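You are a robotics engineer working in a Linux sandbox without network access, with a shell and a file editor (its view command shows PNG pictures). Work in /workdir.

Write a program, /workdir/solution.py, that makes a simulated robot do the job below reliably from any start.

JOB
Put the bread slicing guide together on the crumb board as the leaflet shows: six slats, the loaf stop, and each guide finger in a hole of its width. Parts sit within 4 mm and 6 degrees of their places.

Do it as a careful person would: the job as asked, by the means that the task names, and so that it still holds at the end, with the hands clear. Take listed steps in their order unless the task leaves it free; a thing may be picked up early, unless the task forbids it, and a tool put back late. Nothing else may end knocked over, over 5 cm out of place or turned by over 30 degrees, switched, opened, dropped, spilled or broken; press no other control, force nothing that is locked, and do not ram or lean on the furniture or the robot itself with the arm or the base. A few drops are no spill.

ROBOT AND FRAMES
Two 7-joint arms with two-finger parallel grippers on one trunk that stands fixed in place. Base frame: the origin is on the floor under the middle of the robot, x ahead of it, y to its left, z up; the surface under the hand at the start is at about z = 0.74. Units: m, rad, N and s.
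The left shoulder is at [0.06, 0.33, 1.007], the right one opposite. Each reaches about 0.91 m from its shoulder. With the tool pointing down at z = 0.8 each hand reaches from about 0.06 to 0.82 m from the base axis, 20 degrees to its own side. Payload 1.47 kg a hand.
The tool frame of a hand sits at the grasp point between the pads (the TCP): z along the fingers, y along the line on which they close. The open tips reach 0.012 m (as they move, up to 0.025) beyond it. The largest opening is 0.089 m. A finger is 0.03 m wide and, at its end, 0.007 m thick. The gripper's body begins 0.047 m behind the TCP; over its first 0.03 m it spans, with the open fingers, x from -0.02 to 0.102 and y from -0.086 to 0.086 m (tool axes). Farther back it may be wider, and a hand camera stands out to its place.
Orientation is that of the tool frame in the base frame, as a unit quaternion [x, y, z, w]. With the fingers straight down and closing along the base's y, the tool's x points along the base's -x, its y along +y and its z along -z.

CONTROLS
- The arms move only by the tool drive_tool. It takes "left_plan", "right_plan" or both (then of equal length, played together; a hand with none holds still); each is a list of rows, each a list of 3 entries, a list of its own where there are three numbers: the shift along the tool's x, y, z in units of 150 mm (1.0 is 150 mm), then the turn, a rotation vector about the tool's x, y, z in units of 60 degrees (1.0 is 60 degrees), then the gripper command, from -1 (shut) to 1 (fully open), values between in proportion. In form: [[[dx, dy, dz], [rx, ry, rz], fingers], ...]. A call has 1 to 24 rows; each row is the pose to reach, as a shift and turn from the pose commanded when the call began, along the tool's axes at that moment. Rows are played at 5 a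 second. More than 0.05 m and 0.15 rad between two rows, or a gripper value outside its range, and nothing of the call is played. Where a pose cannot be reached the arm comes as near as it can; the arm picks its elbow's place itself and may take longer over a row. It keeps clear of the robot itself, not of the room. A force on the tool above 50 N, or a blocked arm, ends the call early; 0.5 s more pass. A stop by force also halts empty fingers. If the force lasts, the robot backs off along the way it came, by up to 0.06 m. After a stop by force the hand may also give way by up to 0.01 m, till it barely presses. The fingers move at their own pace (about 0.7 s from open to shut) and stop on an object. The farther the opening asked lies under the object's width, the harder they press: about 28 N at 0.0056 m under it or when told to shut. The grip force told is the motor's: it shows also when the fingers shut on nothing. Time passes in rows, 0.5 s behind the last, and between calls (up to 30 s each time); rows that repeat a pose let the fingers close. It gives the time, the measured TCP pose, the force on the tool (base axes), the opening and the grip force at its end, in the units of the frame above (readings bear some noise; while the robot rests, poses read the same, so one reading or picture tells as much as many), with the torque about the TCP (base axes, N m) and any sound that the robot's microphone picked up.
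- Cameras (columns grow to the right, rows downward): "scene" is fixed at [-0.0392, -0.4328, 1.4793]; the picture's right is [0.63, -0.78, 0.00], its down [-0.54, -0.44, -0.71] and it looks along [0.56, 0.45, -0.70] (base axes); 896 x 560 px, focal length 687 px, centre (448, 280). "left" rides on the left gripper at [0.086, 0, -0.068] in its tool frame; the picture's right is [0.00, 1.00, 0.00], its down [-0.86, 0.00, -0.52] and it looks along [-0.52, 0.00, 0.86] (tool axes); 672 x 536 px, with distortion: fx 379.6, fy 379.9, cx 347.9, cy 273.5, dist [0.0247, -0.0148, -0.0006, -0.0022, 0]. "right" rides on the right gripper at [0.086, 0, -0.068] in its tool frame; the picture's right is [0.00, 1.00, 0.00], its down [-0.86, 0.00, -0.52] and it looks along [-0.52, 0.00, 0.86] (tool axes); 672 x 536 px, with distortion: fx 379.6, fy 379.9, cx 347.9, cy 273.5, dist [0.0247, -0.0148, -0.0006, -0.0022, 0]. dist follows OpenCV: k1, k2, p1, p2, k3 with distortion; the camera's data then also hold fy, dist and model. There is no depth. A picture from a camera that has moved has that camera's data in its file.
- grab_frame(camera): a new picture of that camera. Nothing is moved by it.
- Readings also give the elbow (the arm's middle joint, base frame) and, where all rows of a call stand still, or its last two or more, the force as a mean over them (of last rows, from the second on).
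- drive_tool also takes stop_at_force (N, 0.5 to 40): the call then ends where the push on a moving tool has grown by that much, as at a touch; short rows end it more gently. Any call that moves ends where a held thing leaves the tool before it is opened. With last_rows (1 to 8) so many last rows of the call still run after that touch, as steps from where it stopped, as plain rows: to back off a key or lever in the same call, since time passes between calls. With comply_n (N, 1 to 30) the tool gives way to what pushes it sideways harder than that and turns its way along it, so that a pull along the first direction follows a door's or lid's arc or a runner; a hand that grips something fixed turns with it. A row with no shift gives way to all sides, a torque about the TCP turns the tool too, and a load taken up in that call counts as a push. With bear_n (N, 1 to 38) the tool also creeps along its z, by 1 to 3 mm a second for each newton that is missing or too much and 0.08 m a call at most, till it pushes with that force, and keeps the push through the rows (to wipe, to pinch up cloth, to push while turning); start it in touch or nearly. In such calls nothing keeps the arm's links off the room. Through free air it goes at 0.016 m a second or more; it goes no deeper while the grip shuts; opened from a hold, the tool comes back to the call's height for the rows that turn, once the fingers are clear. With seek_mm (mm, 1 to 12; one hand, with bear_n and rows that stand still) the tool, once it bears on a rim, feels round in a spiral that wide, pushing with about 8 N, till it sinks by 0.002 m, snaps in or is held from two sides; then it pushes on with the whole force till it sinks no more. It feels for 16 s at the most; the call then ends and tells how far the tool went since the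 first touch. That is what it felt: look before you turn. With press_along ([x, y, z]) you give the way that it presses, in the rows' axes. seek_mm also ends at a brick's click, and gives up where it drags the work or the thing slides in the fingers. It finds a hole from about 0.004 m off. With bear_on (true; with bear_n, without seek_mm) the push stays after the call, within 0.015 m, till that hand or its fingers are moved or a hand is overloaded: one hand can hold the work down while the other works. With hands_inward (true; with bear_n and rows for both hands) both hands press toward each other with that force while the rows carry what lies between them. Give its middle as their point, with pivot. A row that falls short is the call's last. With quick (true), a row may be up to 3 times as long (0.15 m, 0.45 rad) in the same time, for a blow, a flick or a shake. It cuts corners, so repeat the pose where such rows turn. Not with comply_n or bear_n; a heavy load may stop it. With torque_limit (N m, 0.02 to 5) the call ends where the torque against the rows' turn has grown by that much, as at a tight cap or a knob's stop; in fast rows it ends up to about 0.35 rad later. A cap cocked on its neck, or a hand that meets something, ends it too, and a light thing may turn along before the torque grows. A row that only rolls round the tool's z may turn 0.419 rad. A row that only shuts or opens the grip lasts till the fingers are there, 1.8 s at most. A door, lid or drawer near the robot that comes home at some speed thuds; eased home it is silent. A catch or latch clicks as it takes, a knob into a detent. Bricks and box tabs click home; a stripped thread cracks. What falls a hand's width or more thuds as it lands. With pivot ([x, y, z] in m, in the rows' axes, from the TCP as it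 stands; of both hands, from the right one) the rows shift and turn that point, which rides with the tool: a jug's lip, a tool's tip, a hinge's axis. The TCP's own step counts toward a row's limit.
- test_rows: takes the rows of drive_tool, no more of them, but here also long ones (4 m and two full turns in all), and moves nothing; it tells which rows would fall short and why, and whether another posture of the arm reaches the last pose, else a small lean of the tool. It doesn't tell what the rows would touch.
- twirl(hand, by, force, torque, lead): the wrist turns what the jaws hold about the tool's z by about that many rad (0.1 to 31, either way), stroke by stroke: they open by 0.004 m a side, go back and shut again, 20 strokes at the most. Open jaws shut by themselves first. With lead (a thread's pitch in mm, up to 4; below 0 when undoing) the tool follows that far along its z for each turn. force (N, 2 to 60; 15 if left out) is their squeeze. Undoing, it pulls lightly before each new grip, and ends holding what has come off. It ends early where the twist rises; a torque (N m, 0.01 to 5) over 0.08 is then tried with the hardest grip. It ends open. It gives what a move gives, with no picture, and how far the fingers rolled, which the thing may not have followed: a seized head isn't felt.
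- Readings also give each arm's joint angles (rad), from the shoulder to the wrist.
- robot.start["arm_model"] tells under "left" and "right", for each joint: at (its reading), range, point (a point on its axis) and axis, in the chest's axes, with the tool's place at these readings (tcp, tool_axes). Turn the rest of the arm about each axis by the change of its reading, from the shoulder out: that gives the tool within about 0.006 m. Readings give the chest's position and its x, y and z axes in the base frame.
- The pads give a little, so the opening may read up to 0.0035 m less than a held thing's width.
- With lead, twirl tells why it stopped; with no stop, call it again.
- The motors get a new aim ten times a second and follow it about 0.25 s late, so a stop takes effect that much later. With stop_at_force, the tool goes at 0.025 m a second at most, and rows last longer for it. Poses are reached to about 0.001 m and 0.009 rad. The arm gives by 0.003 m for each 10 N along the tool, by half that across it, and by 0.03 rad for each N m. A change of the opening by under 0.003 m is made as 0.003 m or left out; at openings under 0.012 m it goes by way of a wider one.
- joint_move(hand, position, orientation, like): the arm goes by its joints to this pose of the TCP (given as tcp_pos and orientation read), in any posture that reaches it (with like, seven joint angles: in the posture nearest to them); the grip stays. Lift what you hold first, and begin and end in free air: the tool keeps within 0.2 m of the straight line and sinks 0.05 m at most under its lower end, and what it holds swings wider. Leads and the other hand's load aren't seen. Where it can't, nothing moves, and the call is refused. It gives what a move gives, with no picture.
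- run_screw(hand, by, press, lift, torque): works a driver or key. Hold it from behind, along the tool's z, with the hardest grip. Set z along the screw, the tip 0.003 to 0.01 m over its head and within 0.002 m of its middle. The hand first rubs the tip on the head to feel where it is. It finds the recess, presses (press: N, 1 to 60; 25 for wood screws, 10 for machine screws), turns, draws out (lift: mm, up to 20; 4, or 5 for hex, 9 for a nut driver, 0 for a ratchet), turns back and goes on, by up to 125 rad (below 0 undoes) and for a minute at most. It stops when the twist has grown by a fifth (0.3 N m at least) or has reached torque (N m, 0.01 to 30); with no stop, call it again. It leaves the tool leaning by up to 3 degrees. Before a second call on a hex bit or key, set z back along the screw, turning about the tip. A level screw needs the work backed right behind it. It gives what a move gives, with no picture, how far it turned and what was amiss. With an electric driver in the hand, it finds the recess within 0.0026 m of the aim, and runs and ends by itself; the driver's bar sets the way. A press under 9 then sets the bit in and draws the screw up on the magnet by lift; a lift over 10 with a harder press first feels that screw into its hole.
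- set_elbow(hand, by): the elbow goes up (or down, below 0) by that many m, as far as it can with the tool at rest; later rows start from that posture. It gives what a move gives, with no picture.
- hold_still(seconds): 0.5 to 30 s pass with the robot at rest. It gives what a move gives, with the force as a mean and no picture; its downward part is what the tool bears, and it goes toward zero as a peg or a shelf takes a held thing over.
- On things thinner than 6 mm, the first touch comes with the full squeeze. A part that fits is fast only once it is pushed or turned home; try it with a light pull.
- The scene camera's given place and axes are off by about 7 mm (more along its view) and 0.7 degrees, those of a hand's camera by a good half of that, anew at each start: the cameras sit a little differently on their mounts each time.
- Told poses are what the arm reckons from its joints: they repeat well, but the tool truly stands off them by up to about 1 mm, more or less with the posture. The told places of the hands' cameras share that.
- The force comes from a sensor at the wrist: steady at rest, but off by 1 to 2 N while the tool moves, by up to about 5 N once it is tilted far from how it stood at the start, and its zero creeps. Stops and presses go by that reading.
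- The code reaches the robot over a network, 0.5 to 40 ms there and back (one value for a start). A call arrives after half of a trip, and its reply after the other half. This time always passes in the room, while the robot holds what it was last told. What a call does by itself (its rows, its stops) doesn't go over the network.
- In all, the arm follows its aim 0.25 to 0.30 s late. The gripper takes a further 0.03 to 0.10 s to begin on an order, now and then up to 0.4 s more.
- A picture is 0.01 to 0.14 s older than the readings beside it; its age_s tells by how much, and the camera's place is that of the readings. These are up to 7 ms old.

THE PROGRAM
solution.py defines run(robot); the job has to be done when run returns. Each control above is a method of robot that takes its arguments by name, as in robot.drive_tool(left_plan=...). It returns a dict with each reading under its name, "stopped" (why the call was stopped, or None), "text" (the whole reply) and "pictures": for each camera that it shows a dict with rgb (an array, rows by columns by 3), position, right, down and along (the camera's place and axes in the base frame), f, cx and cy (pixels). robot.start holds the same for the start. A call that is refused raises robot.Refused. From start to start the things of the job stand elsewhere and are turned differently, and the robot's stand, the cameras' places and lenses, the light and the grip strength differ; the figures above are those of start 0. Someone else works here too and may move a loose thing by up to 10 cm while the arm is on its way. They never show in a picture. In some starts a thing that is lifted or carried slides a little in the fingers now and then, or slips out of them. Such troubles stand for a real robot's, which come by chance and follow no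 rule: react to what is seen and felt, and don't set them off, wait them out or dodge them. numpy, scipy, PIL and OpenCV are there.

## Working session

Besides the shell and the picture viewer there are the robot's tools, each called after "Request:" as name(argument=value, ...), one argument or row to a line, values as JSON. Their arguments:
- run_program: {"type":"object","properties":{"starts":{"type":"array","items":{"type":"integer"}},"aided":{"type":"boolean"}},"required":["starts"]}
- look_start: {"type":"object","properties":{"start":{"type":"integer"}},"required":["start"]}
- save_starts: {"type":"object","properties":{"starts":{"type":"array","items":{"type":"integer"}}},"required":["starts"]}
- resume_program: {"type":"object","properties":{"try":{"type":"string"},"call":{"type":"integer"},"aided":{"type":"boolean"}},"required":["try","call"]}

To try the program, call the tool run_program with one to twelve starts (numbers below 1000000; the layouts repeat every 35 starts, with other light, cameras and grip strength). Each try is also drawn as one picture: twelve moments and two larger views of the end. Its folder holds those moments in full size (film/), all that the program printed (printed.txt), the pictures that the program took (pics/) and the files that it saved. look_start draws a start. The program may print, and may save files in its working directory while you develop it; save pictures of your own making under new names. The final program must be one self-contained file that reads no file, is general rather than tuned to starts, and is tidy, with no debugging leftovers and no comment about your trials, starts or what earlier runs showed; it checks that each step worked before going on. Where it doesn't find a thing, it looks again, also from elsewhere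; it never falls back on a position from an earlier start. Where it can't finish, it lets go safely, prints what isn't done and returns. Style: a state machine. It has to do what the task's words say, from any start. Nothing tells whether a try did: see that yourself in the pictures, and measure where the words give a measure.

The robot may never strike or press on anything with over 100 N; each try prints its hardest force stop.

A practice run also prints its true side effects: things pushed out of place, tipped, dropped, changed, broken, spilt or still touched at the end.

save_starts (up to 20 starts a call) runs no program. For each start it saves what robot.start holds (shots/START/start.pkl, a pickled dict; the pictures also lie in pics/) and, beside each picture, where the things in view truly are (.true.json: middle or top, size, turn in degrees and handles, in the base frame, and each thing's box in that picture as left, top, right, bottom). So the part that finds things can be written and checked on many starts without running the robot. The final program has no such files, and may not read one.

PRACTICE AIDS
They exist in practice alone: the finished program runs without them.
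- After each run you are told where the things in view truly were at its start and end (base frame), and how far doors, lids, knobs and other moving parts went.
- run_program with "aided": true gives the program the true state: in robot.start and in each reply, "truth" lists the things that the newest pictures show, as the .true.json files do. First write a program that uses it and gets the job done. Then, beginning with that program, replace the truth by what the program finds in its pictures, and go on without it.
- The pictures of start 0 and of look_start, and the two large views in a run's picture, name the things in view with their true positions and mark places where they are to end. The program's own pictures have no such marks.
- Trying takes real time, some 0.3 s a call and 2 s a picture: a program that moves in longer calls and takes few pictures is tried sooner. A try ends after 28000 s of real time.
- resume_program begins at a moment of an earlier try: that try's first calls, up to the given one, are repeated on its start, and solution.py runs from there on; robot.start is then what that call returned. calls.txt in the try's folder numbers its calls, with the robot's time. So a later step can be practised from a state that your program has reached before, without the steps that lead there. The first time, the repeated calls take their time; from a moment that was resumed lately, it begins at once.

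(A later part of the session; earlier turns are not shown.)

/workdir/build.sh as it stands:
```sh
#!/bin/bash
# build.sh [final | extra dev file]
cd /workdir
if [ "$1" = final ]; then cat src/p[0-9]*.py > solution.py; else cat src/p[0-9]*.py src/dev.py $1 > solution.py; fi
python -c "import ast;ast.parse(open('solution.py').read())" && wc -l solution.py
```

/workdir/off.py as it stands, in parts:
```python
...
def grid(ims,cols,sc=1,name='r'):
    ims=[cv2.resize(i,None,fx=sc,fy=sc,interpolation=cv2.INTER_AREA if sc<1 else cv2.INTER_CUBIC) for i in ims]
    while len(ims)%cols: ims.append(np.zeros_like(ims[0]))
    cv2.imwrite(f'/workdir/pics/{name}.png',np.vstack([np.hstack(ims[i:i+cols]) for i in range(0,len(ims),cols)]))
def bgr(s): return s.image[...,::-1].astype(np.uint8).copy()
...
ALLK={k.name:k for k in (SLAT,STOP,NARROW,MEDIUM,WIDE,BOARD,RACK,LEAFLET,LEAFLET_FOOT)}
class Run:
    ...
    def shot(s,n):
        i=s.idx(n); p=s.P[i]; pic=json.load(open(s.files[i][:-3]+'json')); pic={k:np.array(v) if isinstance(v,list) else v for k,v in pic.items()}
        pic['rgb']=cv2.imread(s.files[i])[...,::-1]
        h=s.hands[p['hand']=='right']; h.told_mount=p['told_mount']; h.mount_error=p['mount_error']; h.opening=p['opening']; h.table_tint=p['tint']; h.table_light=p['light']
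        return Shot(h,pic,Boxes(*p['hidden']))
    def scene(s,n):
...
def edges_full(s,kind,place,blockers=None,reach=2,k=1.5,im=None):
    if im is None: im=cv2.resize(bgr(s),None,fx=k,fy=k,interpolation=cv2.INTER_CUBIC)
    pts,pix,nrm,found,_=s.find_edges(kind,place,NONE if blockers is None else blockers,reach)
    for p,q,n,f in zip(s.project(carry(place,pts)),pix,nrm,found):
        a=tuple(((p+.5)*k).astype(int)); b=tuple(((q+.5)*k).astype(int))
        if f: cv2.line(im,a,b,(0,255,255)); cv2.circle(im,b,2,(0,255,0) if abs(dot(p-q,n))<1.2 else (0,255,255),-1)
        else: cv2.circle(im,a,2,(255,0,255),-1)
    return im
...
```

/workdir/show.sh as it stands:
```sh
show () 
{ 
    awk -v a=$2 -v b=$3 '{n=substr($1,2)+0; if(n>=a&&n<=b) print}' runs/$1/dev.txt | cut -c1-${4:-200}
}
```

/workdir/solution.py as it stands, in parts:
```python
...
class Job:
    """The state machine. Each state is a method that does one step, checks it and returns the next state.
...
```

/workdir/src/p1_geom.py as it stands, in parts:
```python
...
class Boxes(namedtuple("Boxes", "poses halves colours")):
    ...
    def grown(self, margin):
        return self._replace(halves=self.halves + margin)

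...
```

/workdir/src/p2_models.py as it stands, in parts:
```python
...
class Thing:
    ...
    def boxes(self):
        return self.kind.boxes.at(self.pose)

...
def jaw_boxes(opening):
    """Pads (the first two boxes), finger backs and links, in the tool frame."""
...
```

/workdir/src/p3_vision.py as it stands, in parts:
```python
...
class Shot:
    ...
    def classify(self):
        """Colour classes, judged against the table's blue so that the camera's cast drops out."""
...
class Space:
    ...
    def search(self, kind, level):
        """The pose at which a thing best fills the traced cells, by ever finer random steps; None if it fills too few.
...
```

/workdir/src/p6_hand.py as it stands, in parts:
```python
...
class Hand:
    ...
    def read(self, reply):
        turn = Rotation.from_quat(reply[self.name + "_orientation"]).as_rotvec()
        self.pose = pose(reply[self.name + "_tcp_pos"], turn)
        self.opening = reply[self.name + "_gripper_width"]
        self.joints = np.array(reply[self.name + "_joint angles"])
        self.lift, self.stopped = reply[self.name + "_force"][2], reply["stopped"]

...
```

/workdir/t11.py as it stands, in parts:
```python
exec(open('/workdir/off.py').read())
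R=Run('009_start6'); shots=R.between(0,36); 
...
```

```bash
cd /workdir && cat mkresume.py; . ./show.sh; show 029_start237 631 716 150 | grep -v -E "crumb board|shows"; 
```

```text
# python mkresume.py RUN LOCATE_CALL -> resume.py (dev extra: scene and calibration of that moment)
import sys,pickle,base64
run,n=sys.argv[1],int(sys.argv[2])
P=pickle.load(open(f'runs/{run}/pics.pkl','rb')); E={p['hand']:p['mount_error'].tolist() for p in P}
S=[(a,b.tolist(),c) for a,b,c in pickle.load(open(f'runs/{run}/scene{n}.pkl','rb'))]
src=open('off.py').read(); i=src.index('def scene_from'); j=src.index('def located')
open('resume.py','w').write('ALLK={k.name:k for k in (SLAT,STOP,NARROW,MEDIUM,WIDE,BOARD,RACK,LEAFLET,LEAFLET_FOOT)}\n'+src[i:j]+f'''
def _resume(job):
    for h in job.hands: h.mount_error=np.array({E!r}[h.name])
    job.scene=scene_from([(a,np.array(b),c) for a,b,c in {S!r}]); job.calibrated=True; job.surveys={int(sys.argv[3]) if len(sys.argv)>3 else 0}
_D['resume']=_resume
''')
[631 881s] look_closely (0.3) 
[631 881s] locate (5.6) board [ 595.17   52.45  755.99    0.09   -0.11 -121.86] parts 19 open 12 suspects [] loose ['wide guide finger [0.53, -0.16, 0
[631 881s] choose (0.4) left wide guide finger [0.664, 0.395, 0.798] up[0.0, -0.0, 1.0] -> step 4 [-18.0, 80.0, 2] lean 0 cost 0.22 open 32 grasp [ 0.
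[635 891s]   measure rack [ 0.64 -0.59 -0.13  0.   -0.02 -0.11] support 1.00 (31 of 31)
[635 891s]   measure rack [ 0.64 -0.59 -0.13  0.   -0.02 -0.11] support 1.00 (31 of 31)
[635 891s]   measure wide guide finger [-0.04  0.13 -0.03  0.   -0.   -0.04] support 0.93 (30 of 32)
[635 891s]   measure wide guide finger [-0.04  0.13 -0.03  0.   -0.   -0.04] support 0.93 (30 of 32)
[637 893s]   measure wide guide finger [-0.12  0.53 -0.01 -0.02 -0.01  0.08] support 0.91 (29 of 31)
[637 893s]   measure wide guide finger [-0.12  0.53 -0.02 -0.02 -0.01  0.09] support 0.91 (29 of 31)
[637 893s] approach (0.1) 
[645 902s]   weight 0.30 width 12.0 wide guide finger
[645 902s] grip (0.0) width 12.0 joints off [-0.01  0.    0.02 -0.   -0.02 -0.    0.01]
[649 911s]   measure wide guide finger [-0.13  0.04  0.26  0.04  0.02  0.  ] support 0.66 (13 of 16)
[649 911s]   measure wide guide finger [ 3.7   0.39  2.21  0.29 -2.05  0.17] support 0.81 (16 of 18)
[649 911s]   measure wide guide finger [ 3.74  0.4   2.21  0.3  -2.07  0.18] support 0.81 (16 of 18)
[649 911s] carry (0.2) 
[655 920s] align (0.1) 
[656 921s]   feel: off goal [ 0.   0.4 34.7] force [-0.5 -0.2  0.6] width 12.0
[657 922s] insert (0.0) 
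[660 924s]   measure wide guide finger [ 0.08 -0.22  0.14 -0.06 -0.05 -0.01] support 0.57 (11 of 16)
[660 924s]   measure wide guide finger [ 3.62  0.12  1.89  0.04 -1.78  0.13] support 0.76 (16 of 18)
[660 924s]   measure wide guide finger [ 3.63  0.12  1.9   0.04 -1.78  0.13] support 0.76 (16 of 18)
[660 924s] carry (0.1) 
[666 933s] align (0.1) 
[667 934s]   feel: off goal [ 0.1 -0.6 37. ] force [-0.3  0.2  0.7] width 12.0
[668 935s] insert (0.0) 
[671 937s]   measure wide guide finger [ 0.02 -0.05  0.05 -0.05 -0.06 -0.  ] support 0.74 (16 of 22)
[671 937s]   measure wide guide finger [ 1.04  0.01  0.08 -0.07 -1.74  0.08] support 0.73 (16 of 22)
[671 937s]   measure wide guide finger [ 1.02  0.02  0.08 -0.06 -1.71  0.07] support 0.73 (16 of 22)
[673 938s]   measure wide guide finger [-0.09 -0.03  0.01  0.   -0.   -0.01] support 0.68 (15 of 22)
[673 938s]   measure wide guide finger [-0.43 -0.06 -0.48 -0.04 -0.7  -0.13] support 0.64 (13 of 22)
[673 938s]   measure wide guide finger [-0.59 -0.08 -0.54 -0.08 -0.59 -0.1 ] support 0.65 (14 of 22)
[675 939s]   measure wide guide finger [-0.04 -0.02  0.03 -0.01 -0.03 -0.  ] support 0.70 (15 of 21)
[675 939s]   measure wide guide finger [-0.18 -0.03 -0.4   0.01 -0.89 -0.15] support 0.68 (15 of 21)
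[675 939s]   measure wide guide finger [-0.16 -0.02 -0.38  0.02 -0.89 -0.16] support 0.68 (15 of 21)
[677 940s]   measure wide guide finger [-0.2  -0.07 -0.04 -0.04  0.04 -0.01] support 0.45 (13 of 29)
[677 940s]   measure wide guide finger [-6.18 -0.6  -3.28 -0.56  1.66 -0.28] support 1.00 (29 of 29)
[677 940s]   measure wide guide finger [-6.18 -0.59 -3.28 -0.56  1.65 -0.28] support 1.00 (29 of 29)
[677 940s] carry (0.3) 
[683 949s] align (0.1) 
[684 951s]   feel: off goal [ 0.2 -0.5 31.9] force [0.1 0.  0.6] width 12.0
[685 952s] insert (0.0) 
[688 954s]   measure wide guide finger [-0.16  0.01  0.    0.04  0.06 -0.  ] support 0.90 (19 of 22)
[688 954s]   measure wide guide finger [-0.7  -0.01 -0.02  0.02  0.71 -0.08] support 0.94 (20 of 22)
[688 954s]   measure wide guide finger [-0.72 -0.01 -0.08  0.02  0.73 -0.08] support 0.94 (20 of 22)
[688 954s] carry (0.1) 
[694 962s] align (0.1) 
[695 964s]   feel: off goal [ 0.   0.2 32.1] force [-0.6  0.2  0.5] width 12.0
[696 965s] insert (0.0) 
[699 967s]   measure wide guide finger [ 0.06  0.01  0.13  0.   -0.05 -0.  ] support 0.85 (18 of 22)
[699 967s]   measure wide guide finger [ 1.06  0.04  0.27  0.   -1.37  0.03] support 0.82 (18 of 22)
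[699 967s]   measure wide guide finger [ 1.09  0.04  0.29  0.   -1.37  0.03] support 0.85 (18 of 22)
[699 967s] carry (0.1) 
[703 974s] align (0.1) 
[704 975s]   feel: off goal [ 0.5 -0.5 32. ] force [-0.4 -0.1  0.3] width 12.0
[705 976s] insert (0.0) 
[708 978s]   measure wide guide finger [ 0.06 -0.01  0.06  0.   -0.03 -0.  ] support 0.86 (18 of 21)
[708 978s]   measure wide guide finger [ 0.52 -0.01  0.12 -0.01 -0.64 -0.  ] support 0.89 (18 of 21)
[708 978s]   measure wide guide finger [ 0.47 -0.01  0.09 -0.03 -0.63  0.01] support 0.89 (18 of 21)
[708 978s] carry (0.1) 
[714 987s] align (0.1) 
[715 988s]   feel: off goal [ 0.4 -0.4 32.1] force [-0.6  0.1 -0.1] width 12.0
[716 989s] insert (0.0) 
[716 989s] carry RAISED Setback('the wide guide finger cannot be brought into its seat')
```

```bash
cd /workdir && . ./show.sh; show 029_start237 811 850 150 | grep -v -E "shows"; show 029_start237 957 990 150 | grep -v -E "shows"; grep -l . runs/0{15,16,21,25}_start{27,62,97}/dev.txt 2>/dev/null
```

```text
[811 1136s] choose (0.2) left wide guide finger [0.522, 0.242, 0.793] up[-0.0, -0.0, 1.0] -> step 4 [-18.0, 80.0, 2] lean 0 cost 0.31 open 32 grasp [-
[815 1142s]   measure wide guide finger [-0.31 -0.11 -0.1   0.02 -0.03 -0.05] support 1.00 (46 of 46)
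[815 1142s]   measure wide guide finger [-0.31 -0.13 -0.09  0.02 -0.03 -0.13] support 1.00 (46 of 46)
[818 1144s]   measure wide guide finger [-0.35 -0.13 -0.18  0.02 -0.04 -0.04] support 1.00 (46 of 46)
[818 1144s]   measure wide guide finger [-0.34 -0.13 -0.18  0.02 -0.04 -0.04] support 1.00 (46 of 46)
[818 1144s] approach (0.1) 
[827 1154s]   weight 0.30 width 12.0 wide guide finger
[827 1154s] grip (0.0) width 12.0 joints off [-0.03 -0.    0.03 -0.   -0.02  0.    0.  ]
[830 1158s]   measure wide guide finger [-0.35  0.01  0.57  0.02  0.    0.  ] support 0.74 (15 of 18)
[830 1158s]   measure wide guide finger [ 1.75  0.22  1.64  0.21 -1.17  0.06] support 0.83 (17 of 19)
[830 1158s]   measure wide guide finger [ 1.73  0.22  1.63  0.22 -1.14  0.05] support 0.81 (17 of 19)
[830 1158s]   measure crumb board [-0.18 -0.25  0.18  0.01  0.    0.12] support 1.00 (167 of 167)
[830 1158s]   measure crumb board [-0.18 -0.25  0.18  0.01  0.    0.12] support 1.00 (167 of 167)
[830 1158s] carry (0.1) 
[833 1163s]   measure crumb board [ 0.55 -0.01 -0.03  0.01 -0.01 -0.03] support 1.00 (119 of 119)
[833 1163s]   measure crumb board [ 0.56 -0.01 -0.03  0.01 -0.01 -0.03] support 1.00 (119 of 119)
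[836 1166s] align (0.1) 
[837 1167s]   feel: off goal [ 0.2  0.  34.6] force [-0.4 -0.4  0. ] width 12.0
[838 1168s] insert (0.0) 
[841 1171s]   measure wide guide finger [ 0.17 -0.19  0.13 -0.16 -0.13 -0.01] support 0.76 (16 of 19)
[841 1171s]   measure wide guide finger [ 3.26  0.05  1.42 -0.13 -2.39  0.31] support 0.82 (18 of 22)
[841 1171s]   measure wide guide finger [ 3.39  0.09  1.53 -0.05 -2.36  0.25] support 0.86 (19 of 22)
[841 1171s]   measure crumb board [-0.18  0.19  0.16 -0.    0.01  0.03] support 1.00 (161 of 161)
[841 1171s]   measure crumb board [-0.18  0.19  0.16 -0.    0.01  0.03] support 1.00 (161 of 161)
[841 1171s] carry (0.1) 
[844 1176s]   measure crumb board [ 0.02 -0.26  0.    0.01 -0.02 -0.  ] support 1.00 (105 of 105)
[844 1176s]   measure crumb board [ 0.02 -0.26  0.01  0.01 -0.02 -0.  ] support 1.00 (105 of 105)
[847 1179s] align (0.1) 
[848 1180s]   feel: off goal [ 0.7 -0.3 35. ] force [-0.4  0.  -0.5] width 12.0
[849 1182s] insert (0.0) 
[957 1322s] look_closely (0.4) 
[957 1322s] locate (6.3) board [ 595.11   52.43  755.96    0.07   -0.02 -121.88] parts 19 open 11 suspects [] loose ['wide guide finger [0.528, -0.159
[957 1322s] choose (0.3) left wide guide finger [0.528, -0.159, 0.793] up[-0.0, 0.0, 1.0] -> step 4 [-18.0, 80.0, 2] lean 0 cost 0.32 open 32 grasp [-
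[961 1335s]   measure wide guide finger [ 0.37 -0.3  -0.16 -0.03  0.04 -0.61] support 1.00 (46 of 46)
[961 1335s]   measure wide guide finger [ 0.38 -0.3  -0.16 -0.03  0.04 -0.62] support 1.00 (46 of 46)
[964 1337s]   measure wide guide finger [-0.27  0.15 -0.12  0.    0.04 -0.07] support 1.00 (46 of 46)
[964 1337s]   measure wide guide finger [-0.29  0.16 -0.13  0.    0.04 -0.08] support 1.00 (46 of 46)
[964 1337s] approach (0.2) 
[976 1350s]   weight 0.60 width 12.0 wide guide finger
[976 1350s] grip (0.0) width 12.0 joints off [-0.04  0.    0.07  0.   -0.05  0.    0.03]
[980 1360s]   measure wide guide finger [ 0.18 -0.02  0.73 -0.06  0.06 -0.  ] support 0.83 (18 of 22)
[980 1360s]   measure wide guide finger [-1.51 -0.1   1.14 -0.24  1.79 -0.12] support 0.86 (18 of 22)
[980 1360s]   measure wide guide finger [-1.51 -0.1   1.14 -0.25  1.79 -0.12] support 0.86 (18 of 22)
[980 1360s]   measure crumb board [ 0.27  0.04  0.18  0.01  0.05 -0.03] support 1.00 (237 of 238)
[980 1360s]   measure crumb board [ 0.27  0.04  0.18  0.01  0.05 -0.03] support 1.00 (237 of 238)
[980 1360s] carry (0.2) 
[983 1366s]   measure crumb board [-0.11 -0.21 -0.19  0.04  0.02  0.06] support 0.99 (174 of 177)
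[983 1366s]   measure crumb board [-0.11 -0.21 -0.19  0.04  0.02  0.06] support 0.99 (174 of 177)
[986 1369s] align (0.1) 
[987 1371s]   feel: off goal [ 0.   0.5 11.3] force [-0.5  0.7 -0.3] width 12.0
[987 1371s] insert (0.0) 
runs/015_start27/dev.txt
runs/021_start62/dev.txt
runs/025_start97/dev.txt
```

```bash
cd /workdir && python mkresume.py 029_start237 490 3 && cat >> resume.py <<'EOF'
_rel, _pd = Job.release, Job.put_down
def release(self): _rel(self); return self.report
def put_down(self): _pd(self); return self.report
Job.release, Job.put_down = release, put_down
EOF
./build.sh resume.py; grep -h -A14 "left wide guide finger.*step 4" runs/015_start27/dev.txt runs/021_start62/dev.txt runs/025_start97/dev.txt | grep -E "choose" | cut -c1-200; for r in 015_start27 021_start62 025_start97; do echo $r; grep "feel: off" runs/$r/dev.txt | sed -n 7,16p; done
```

```text
2078 solution.py
[404 576s] choose (0.6) left wide guide finger [0.716, 0.331, 0.798] up[-0.0, -0.0, 1.0] -> step 4 [-18.0, 80.0, 2] lean 0 cost 0.22 open 32 grasp [ 0.   -0.   51.42] skew 0
[564 774s] choose (0.7) left wide guide finger [0.716, 0.332, 0.798] up[-0.0, -0.0, 1.0] -> step 4 [-18.0, 80.0, 2] lean 0 cost 0.22 open 32 grasp [-0.    0.   51.42] skew 0
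[500 719s] choose (0.6) left wide guide finger [0.663, 0.396, 0.798] up[-0.0, 0.0, 1.0] -> step 4 [12.0, 80.0, 2] lean 0 cost 0.18 open 32 grasp [ 0.   -0.   51.42] skew 0
[637 945s] choose (0.5) left wide guide finger [0.715, 0.332, 0.797] up[0.0, 0.0, 1.0] -> step 4 [-18.0, 80.0, 2] lean 0 cost 0.19 open 32 grasp [-0.    0.   51.42] skew 0
015_start27
[226 327s]   feel: off goal [ 0.4 -0.1  8.9] force [ 0.4 -0.1  1.3] width 24.0
[261 377s]   feel: off goal [0.  0.7 7.7] force [0.  0.  0.9] width 24.0
[346 495s]   feel: off goal [ 0.4 -0.4  8.3] force [-1.4  1.7  1. ] width 12.0
[431 613s]   feel: off goal [ 0.4 -0.2 33.2] force [-0.1 -0.2  0.9] width 12.0
[448 630s]   feel: off goal [ 0.3 -0.3 28.1] force [-0.7  0.   1.4] width 12.0
[459 644s]   feel: off goal [ 0.3 -0.8 27.7] force [-0.4 -0.4  0.5] width 12.0
[472 658s]   feel: off goal [-0.3  0.1 28.5] force [0. 0. 0.] width 12.0
[489 676s]   feel: off goal [0.1 0.6 7.3] force [-0.1  0.3  0.5] width 12.0
[520 718s]   feel: off goal [ 0.4 -0.3  7. ] force [-0.6  0.3  0.7] width 12.0
[555 767s]   feel: off goal [0.3 0.  8.2] force [-0.5  0.   1.1] width 12.0
021_start62
[262 363s]   feel: off goal [-0.5 -0.1 16.9] force [ 0.5  0.4 -0.2] width 23.9
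[273 377s]   feel: off goal [0.1 0.  8. ] force [ 0.7 -0.2  0.5] width 23.9
[361 496s]   feel: off goal [-0.5  0.6 26. ] force [-0.2  0.  -0.9] width 12.0
[372 509s]   feel: off goal [ 0.  -0.3 27.5] force [ 0.7 -0.2 -0.8] width 12.0
[383 522s]   feel: off goal [ 0.2  0.3 24.6] force [-0.7  0.1 -1.8] width 12.0
[394 536s]   feel: off goal [ 0.1  0.1 17.7] force [ 0.4 -0.3  0.4] width 12.0
[405 550s]   feel: off goal [ 0.6 -0.9 20. ] force [ 0.7 -0.7  0.1] width 12.0
[416 563s]   feel: off goal [ 1.   0.3 21.2] force [-0.2 -0.2 -0.2] width 12.0
[421 576s]   feel: off goal [-0.3  -0.1  72.89] force [ 0.7 -0.7 -0.8] width 12.0
[506 698s]   feel: off goal [0.5 0.1 7.5] force [ 0.  -0.3  0. ] width 12.0
025_start97
[353 502s]   feel: off goal [ 0.6  0.4 21. ] force [-0.3 -0.1  0.2] width 24.0
[441 621s]   feel: off goal [ 0.5  0.5 27.4] force [ 0.   0.  -0.3] width 12.2
[529 755s]   feel: off goal [ 0.5 -0.4 32.7] force [0.4 0.4 0.5] width 12.2
[545 787s]   feel: off goal [ 0.2  0.  31.9] force [0.7 0.3 0.3] width 12.2
[560 819s]   feel: off goal [ 0.3 -0.6 33.1] force [0.3 0.4 0.8] width 12.2
[581 868s]   feel: off goal [ 0.8  -0.3  76.17] force [0.1 0.4 0.7] width 12.2
[665 986s]   feel: off goal [ 0.5 -0.3 29. ] force [ 0.1  0.4 -0.1] width 12.2
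[702 1032s]   feel: off goal [0.1 0.5 8.6] force [-0.3  0.9  0.6] width 12.2
[739 1080s]   feel: off goal [ 0.2 -0.1 29.9] force [0.  0.4 1. ] width 12.2
[752 1112s]   feel: off goal [ 0.1 -0.5  7.9] force [-0.1 -0.1  0.9] width 12.2
```

Request:
resume_program(
  try="029_start237",
  call=490,
  aided=true,
)

```text
start 237: the program ran to its end; ended at 804 s after 82 calls; force stops 0; side effects: none; picture: runs/030_start237/film.png
truly, at the start (base frame, m): crumb board middle [0.595, 0.053, 0.756], turned -122.0 degrees; board slat middle [0.472, 0.42, 0.746], turned 171.0 degrees; board slat middle [0.499, -0.343, 0.746], turned -172.0 degrees; board slat middle [0.544, 0.353, 0.746], turned 2.0 degrees; board slat middle [0.555, -0.198, 0.746], turned 3.0 degrees; board slat middle [0.596, 0.318, 0.746], turned -1.0 degrees; board slat middle [0.636, -0.268, 0.746], turned 10.0 degrees; loaf stop middle [0.778, -0.024, 0.78], turned -2.0 degrees; narrow guide finger middle [0.786, -0.223, 0.798], turned -89.0 degrees; narrow guide finger middle [0.729, -0.164, 0.798], turned -89.0 degrees; medium guide finger middle [0.785, -0.163, 0.798], turned -89.0 degrees; medium guide finger middle [0.788, -0.283, 0.798], turned -89.0 degrees; wide guide finger middle [0.732, -0.284, 0.798], turned -89.0 degrees; wide guide finger middle [0.73, -0.224, 0.798], turned -89.0 degrees; narrow guide finger middle [0.655, 0.276, 0.798], turned -94.0 degrees; narrow guide finger middle [0.711, 0.272, 0.798], turned -94.0 degrees
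truly, at the end (base frame, m): crumb board middle [0.595, 0.053, 0.756], turned -122.0 degrees; board slat middle [0.642, 0.127, 0.766], turned 58.0 degrees; board slat middle [0.559, -0.005, 0.766], turned 58.0 degrees; board slat middle [0.621, 0.094, 0.766], turned 58.0 degrees; board slat middle [0.6, 0.061, 0.766], turned 58.0 degrees; board slat middle [0.539, -0.039, 0.766], turned 58.0 degrees; board slat middle [0.58, 0.028, 0.766], turned -122.0 degrees; loaf stop middle [0.658, 0.154, 0.79], turned 58.0 degrees; narrow guide finger middle [0.786, -0.223, 0.798], turned -89.0 degrees; narrow guide finger middle [0.729, -0.164, 0.798], turned -89.0 degrees; medium guide finger middle [0.785, -0.163, 0.798], turned -89.0 degrees; medium guide finger middle [0.788, -0.283, 0.798], turned -89.0 degrees; wide guide finger middle [0.732, -0.284, 0.798], turned -89.0 degrees; wide guide finger middle [0.73, -0.224, 0.798], turned -89.0 degrees; narrow guide finger middle [0.655, 0.276, 0.798], turned -94.0 degrees; narrow guide finger middle [0.711, 0.272, 0.798], turned -94.0 degrees
Not done: narrow guide finger (step 4), narrow guide finger (step 4), medium guide finger (step 4), medium guide finger (step 4), wide guide finger (step 4), narrow guide finger (step 5), narrow guide finger (step 5), medium guide finger (step 5), medium guide finger (step 5), wide guide finger (step 5), wide guide finger (step 5)
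```

```bash
cd /workdir && ./build.sh final; . ./show.sh; show 030_start237 50 90 170; cat > t42.py <<'EOF'
exec(open('/workdir/off.py').read())
R=Run(sys.argv[1]); ims=[]
for p in R.P:
    if p['load'] and p['state'] in('carry','align') and int(sys.argv[2])<=p['n']<=int(sys.argv[3]):
        s=R.shot(p['n']); k=ALLK[p['load'][0]]; T=s.tool@p['load'][1]; sc=R.scene(p['n'])
        s.hidden=jaw_boxes(p['opening']).grown(.0012); s.classify()
        raw=cv2.resize(bgr(s),None,fx=3,fy=3,interpolation=cv2.INTER_CUBIC); im=edges_full(s,k,T,sc.boxes(),4,3)
        for i in (raw,im):
            i=i[600:1500,800:1300].copy(); cv2.putText(i,'%d %s'%(p['n'],p['state']),(5,25),0,.8,(0,0,255),2); ims.append(i)
grid(ims[:8],4)
EOF
python t42.py 030_start237 0 999
```

```text
1931 solution.py
[50 760s] look_closely (0.8) 
[50 760s] locate (7.2) board [ 595.1    52.47  755.94    0.05   -0.04 -121.88] parts 19 open 12 suspects [] loose []
[50 760s] choose (1.3) left wide guide finger [0.716, 0.331, 0.798] up[-0.0, -0.0, 1.0] -> step 4 [-18.0, 80.0, 2] lean 0 cost 0.22 open 32 grasp [ 0.   -0.   51.42] skew
[54 774s]   measure rack [ 0.   -0.31 -0.01  0.    0.02 -0.03] support 1.00 (31 of 31)
[54 774s]   measure rack [ 0.   -0.3  -0.01  0.    0.02 -0.03] support 1.00 (31 of 31)
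[54 774s]   measure wide guide finger [ 0.01  0.1  -0.01 -0.03 -0.   -0.03] support 0.96 (30 of 32)
[54 774s]   measure wide guide finger [-0.    0.1  -0.01 -0.03 -0.   -0.04] support 0.94 (30 of 32)
[54 774s]   shows 1.00
[56 775s]   measure wide guide finger [-0.04  0.13 -0.03  0.04 -0.   -0.08] support 0.93 (29 of 32)
[56 775s]   measure wide guide finger [-0.05  0.12 -0.03  0.04 -0.   -0.08] support 0.94 (30 of 32)
[56 775s]   shows 1.00
[56 775s] approach (0.3) 
[67 788s]   weight 0.50 width 12.0 wide guide finger
[67 788s] grip (0.0) width 12.0 joints off [-0.02 -0.    0.03  0.   -0.01 -0.    0.01]
[70 792s]   measure wide guide finger [-0.13  0.1   0.4  -0.05 -0.05  0.01] support 0.76 (16 of 18)
[70 792s]   measure wide guide finger [ 0.6   0.01  0.46 -0.19 -1.1   0.3 ] support 0.81 (17 of 18)
[70 792s]   measure wide guide finger [ 0.85  0.01  0.62 -0.18 -1.16  0.27] support 0.76 (16 of 18)
[70 792s]   measure crumb board [ 0.41 -0.57 -0.17  0.03  0.01  0.05] support 1.00 (220 of 220)
[70 792s]   measure crumb board [ 0.41 -0.57 -0.17  0.03  0.01  0.05] support 1.00 (220 of 220)
[70 792s] carry (0.3) 
[73 798s]   measure crumb board [ 0.05  0.37  0.3  -0.    0.   -0.02] support 1.00 (166 of 166)
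[73 798s]   measure crumb board [ 0.05  0.36  0.3  -0.    0.   -0.02] support 1.00 (166 of 166)
[74 799s] align (0.2) 
[75 801s]   feel: off goal [ 0.3 -0.4  9.6] force [ 0.  -0.2 -1. ] width 12.0
[75 801s] insert (0.0) 
[79 804s]   shows 1.00
[79 804s] release (0.1) 
[79 804s] report (0.0) open 11
```

View /workdir/pics/r.png

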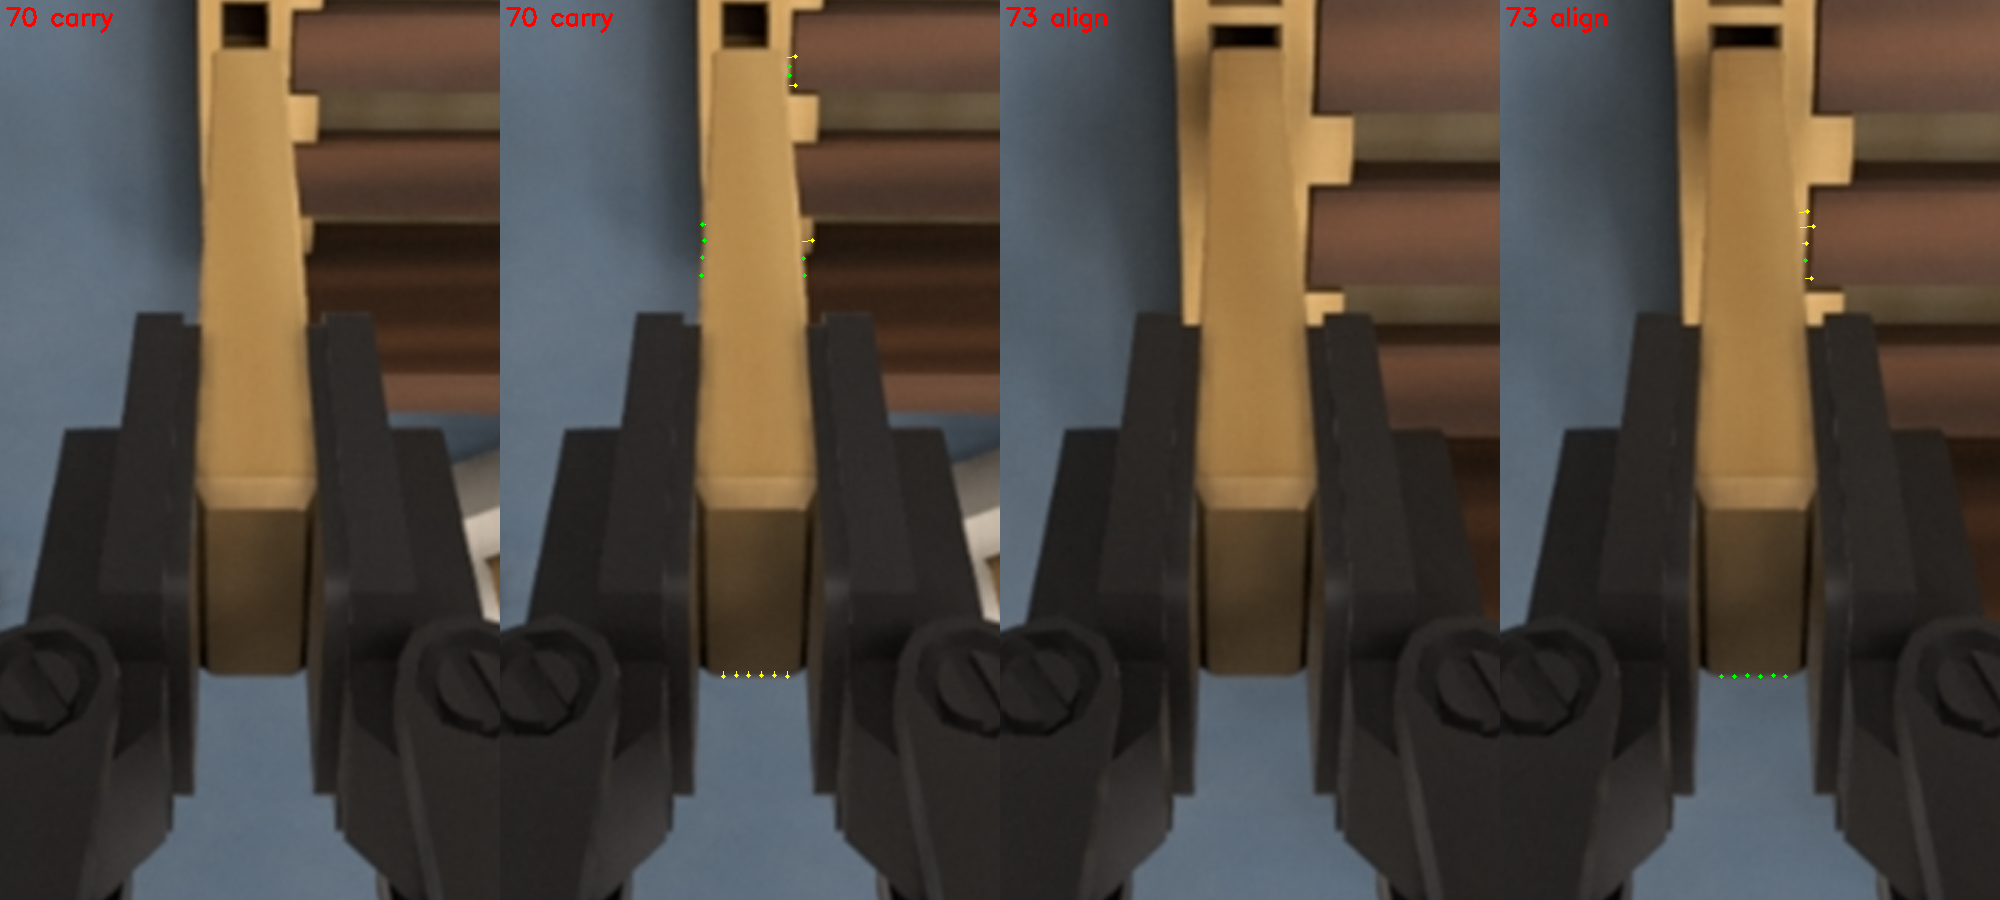

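```bash
cd /workdir && cat > t43.py <<'EOF'
import re,glob,sys,collections,numpy as np
S=collections.defaultdict(lambda:[0,0])
for run in sys.argv[1:]:
  for f in glob.glob(f'runs/{run}_start*/dev.txt'):
    kind=None; first=False; fits=[]; off=None; table=False
    L=open(f).read().split('\n')
    for i,l in enumerate(L):
        m=re.search(r'choose \(.*?\) (left|right) (.*?) \[.*step (\w+)',l)
        if m: kind=m.group(2); first=True; fits=[]; table=m.group(3)=='None'; held=False
        if '] grip (' in l: held=True; fits=[]
        m=re.search(r'measure (.*?) \[(.*?)\] support ([\d.]+) \((\d+) of (\d+)\)',l)
        if m and m.group(1)==kind: fits.append((float(m.group(3)),int(m.group(5))))
        if '] insert (' in l and first and not table:
            nxt=next((x for x in L[i+1:] if re.search(r'\] (release|carry|recover)',x)),'')
            ok='release' in nxt; first=False
            s=max(x[1] for x in fits[-3:]); k='finger' if 'finger' in kind else kind
            key=(k,'<24' if s<24 else '<28' if s<28 else '>=28'); S[key][0]+=1; S[key][1]+=not ok
for k in sorted(S): print(k,'first insertions %d, jammed %d'%tuple(S[k]))
EOF
python t43.py 021 025 026 029
```

```text
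('finger', '<24') first insertions 76, jammed 6
('finger', '<28') first insertions 21, jammed 1
('finger', '>=28') first insertions 216, jammed 6
('loaf stop', '<24') first insertions 17, jammed 7
('loaf stop', '>=28') first insertions 11, jammed 3
('slat', '<24') first insertions 5, jammed 1
('slat', '<28') first insertions 9, jammed 0
('slat', '>=28') first insertions 136, jammed 26
```

```bash
cd /workdir && cmp solution.py bak/v8/solution_final.py && echo same && wc solution.py && ls && ls src && python -m pyflakes solution.py 2>&1 | head; grep -n -i "truth\|open(\|pickle\|debug\|trial\|start [0-9]" solution.py | head
```

```text
same
 1931 11376 97544 solution.py
a.pkl
a.txt
aim.py
b.pkl
b.txt
ba.py
bak
build.sh
cal0.pkl
cals.pkl
checkends.py
col.py
cols.npy
drop.py
e1.py
ed.py
ends028.txt
endviews.py
exp1.py
exp2.py
explib.py
g.py
inhand.pkl
jams.py
leaflets.pkl
lf.py
mkresume.py
mock.py
mont.py
o0.txt
o1.txt
off.py
pics
plan_v7.txt
plan_v8.txt
resume.py
runs
seated.pkl
seated2.pkl
shots
show.sh
slides.py
solution.py
src
start0
summ.py
survey.py
t1.py
t10.py
t11.py
t12.py
t13.py
t14.py
t15.py
t16.py
t17.py
t18.py
t19.py
t2.py
t20.py
t21.py
t22.py
t23.py
t24.py
t25.py
t26.py
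t27.py
t28.py
t29.py
t3.py
t30.py
t31.py
t32.py
t33.py
t34.py
t35.py
t36.py
t37.py
t38.py
t39.py
t4.py
t40.py
t41.py
t42.py
t43.py
t5.py
t6.py
t7.py
t8.py
t9.py
tri.py
vis0.py
x.py
dev.py
exp_survey.py
p1_geom.py
p2_models.py
p3_vision.py
p4_scene.py
p5_plan.py
p6_hand.py
p7_job.py
python3.13: No module named pyflakes
```

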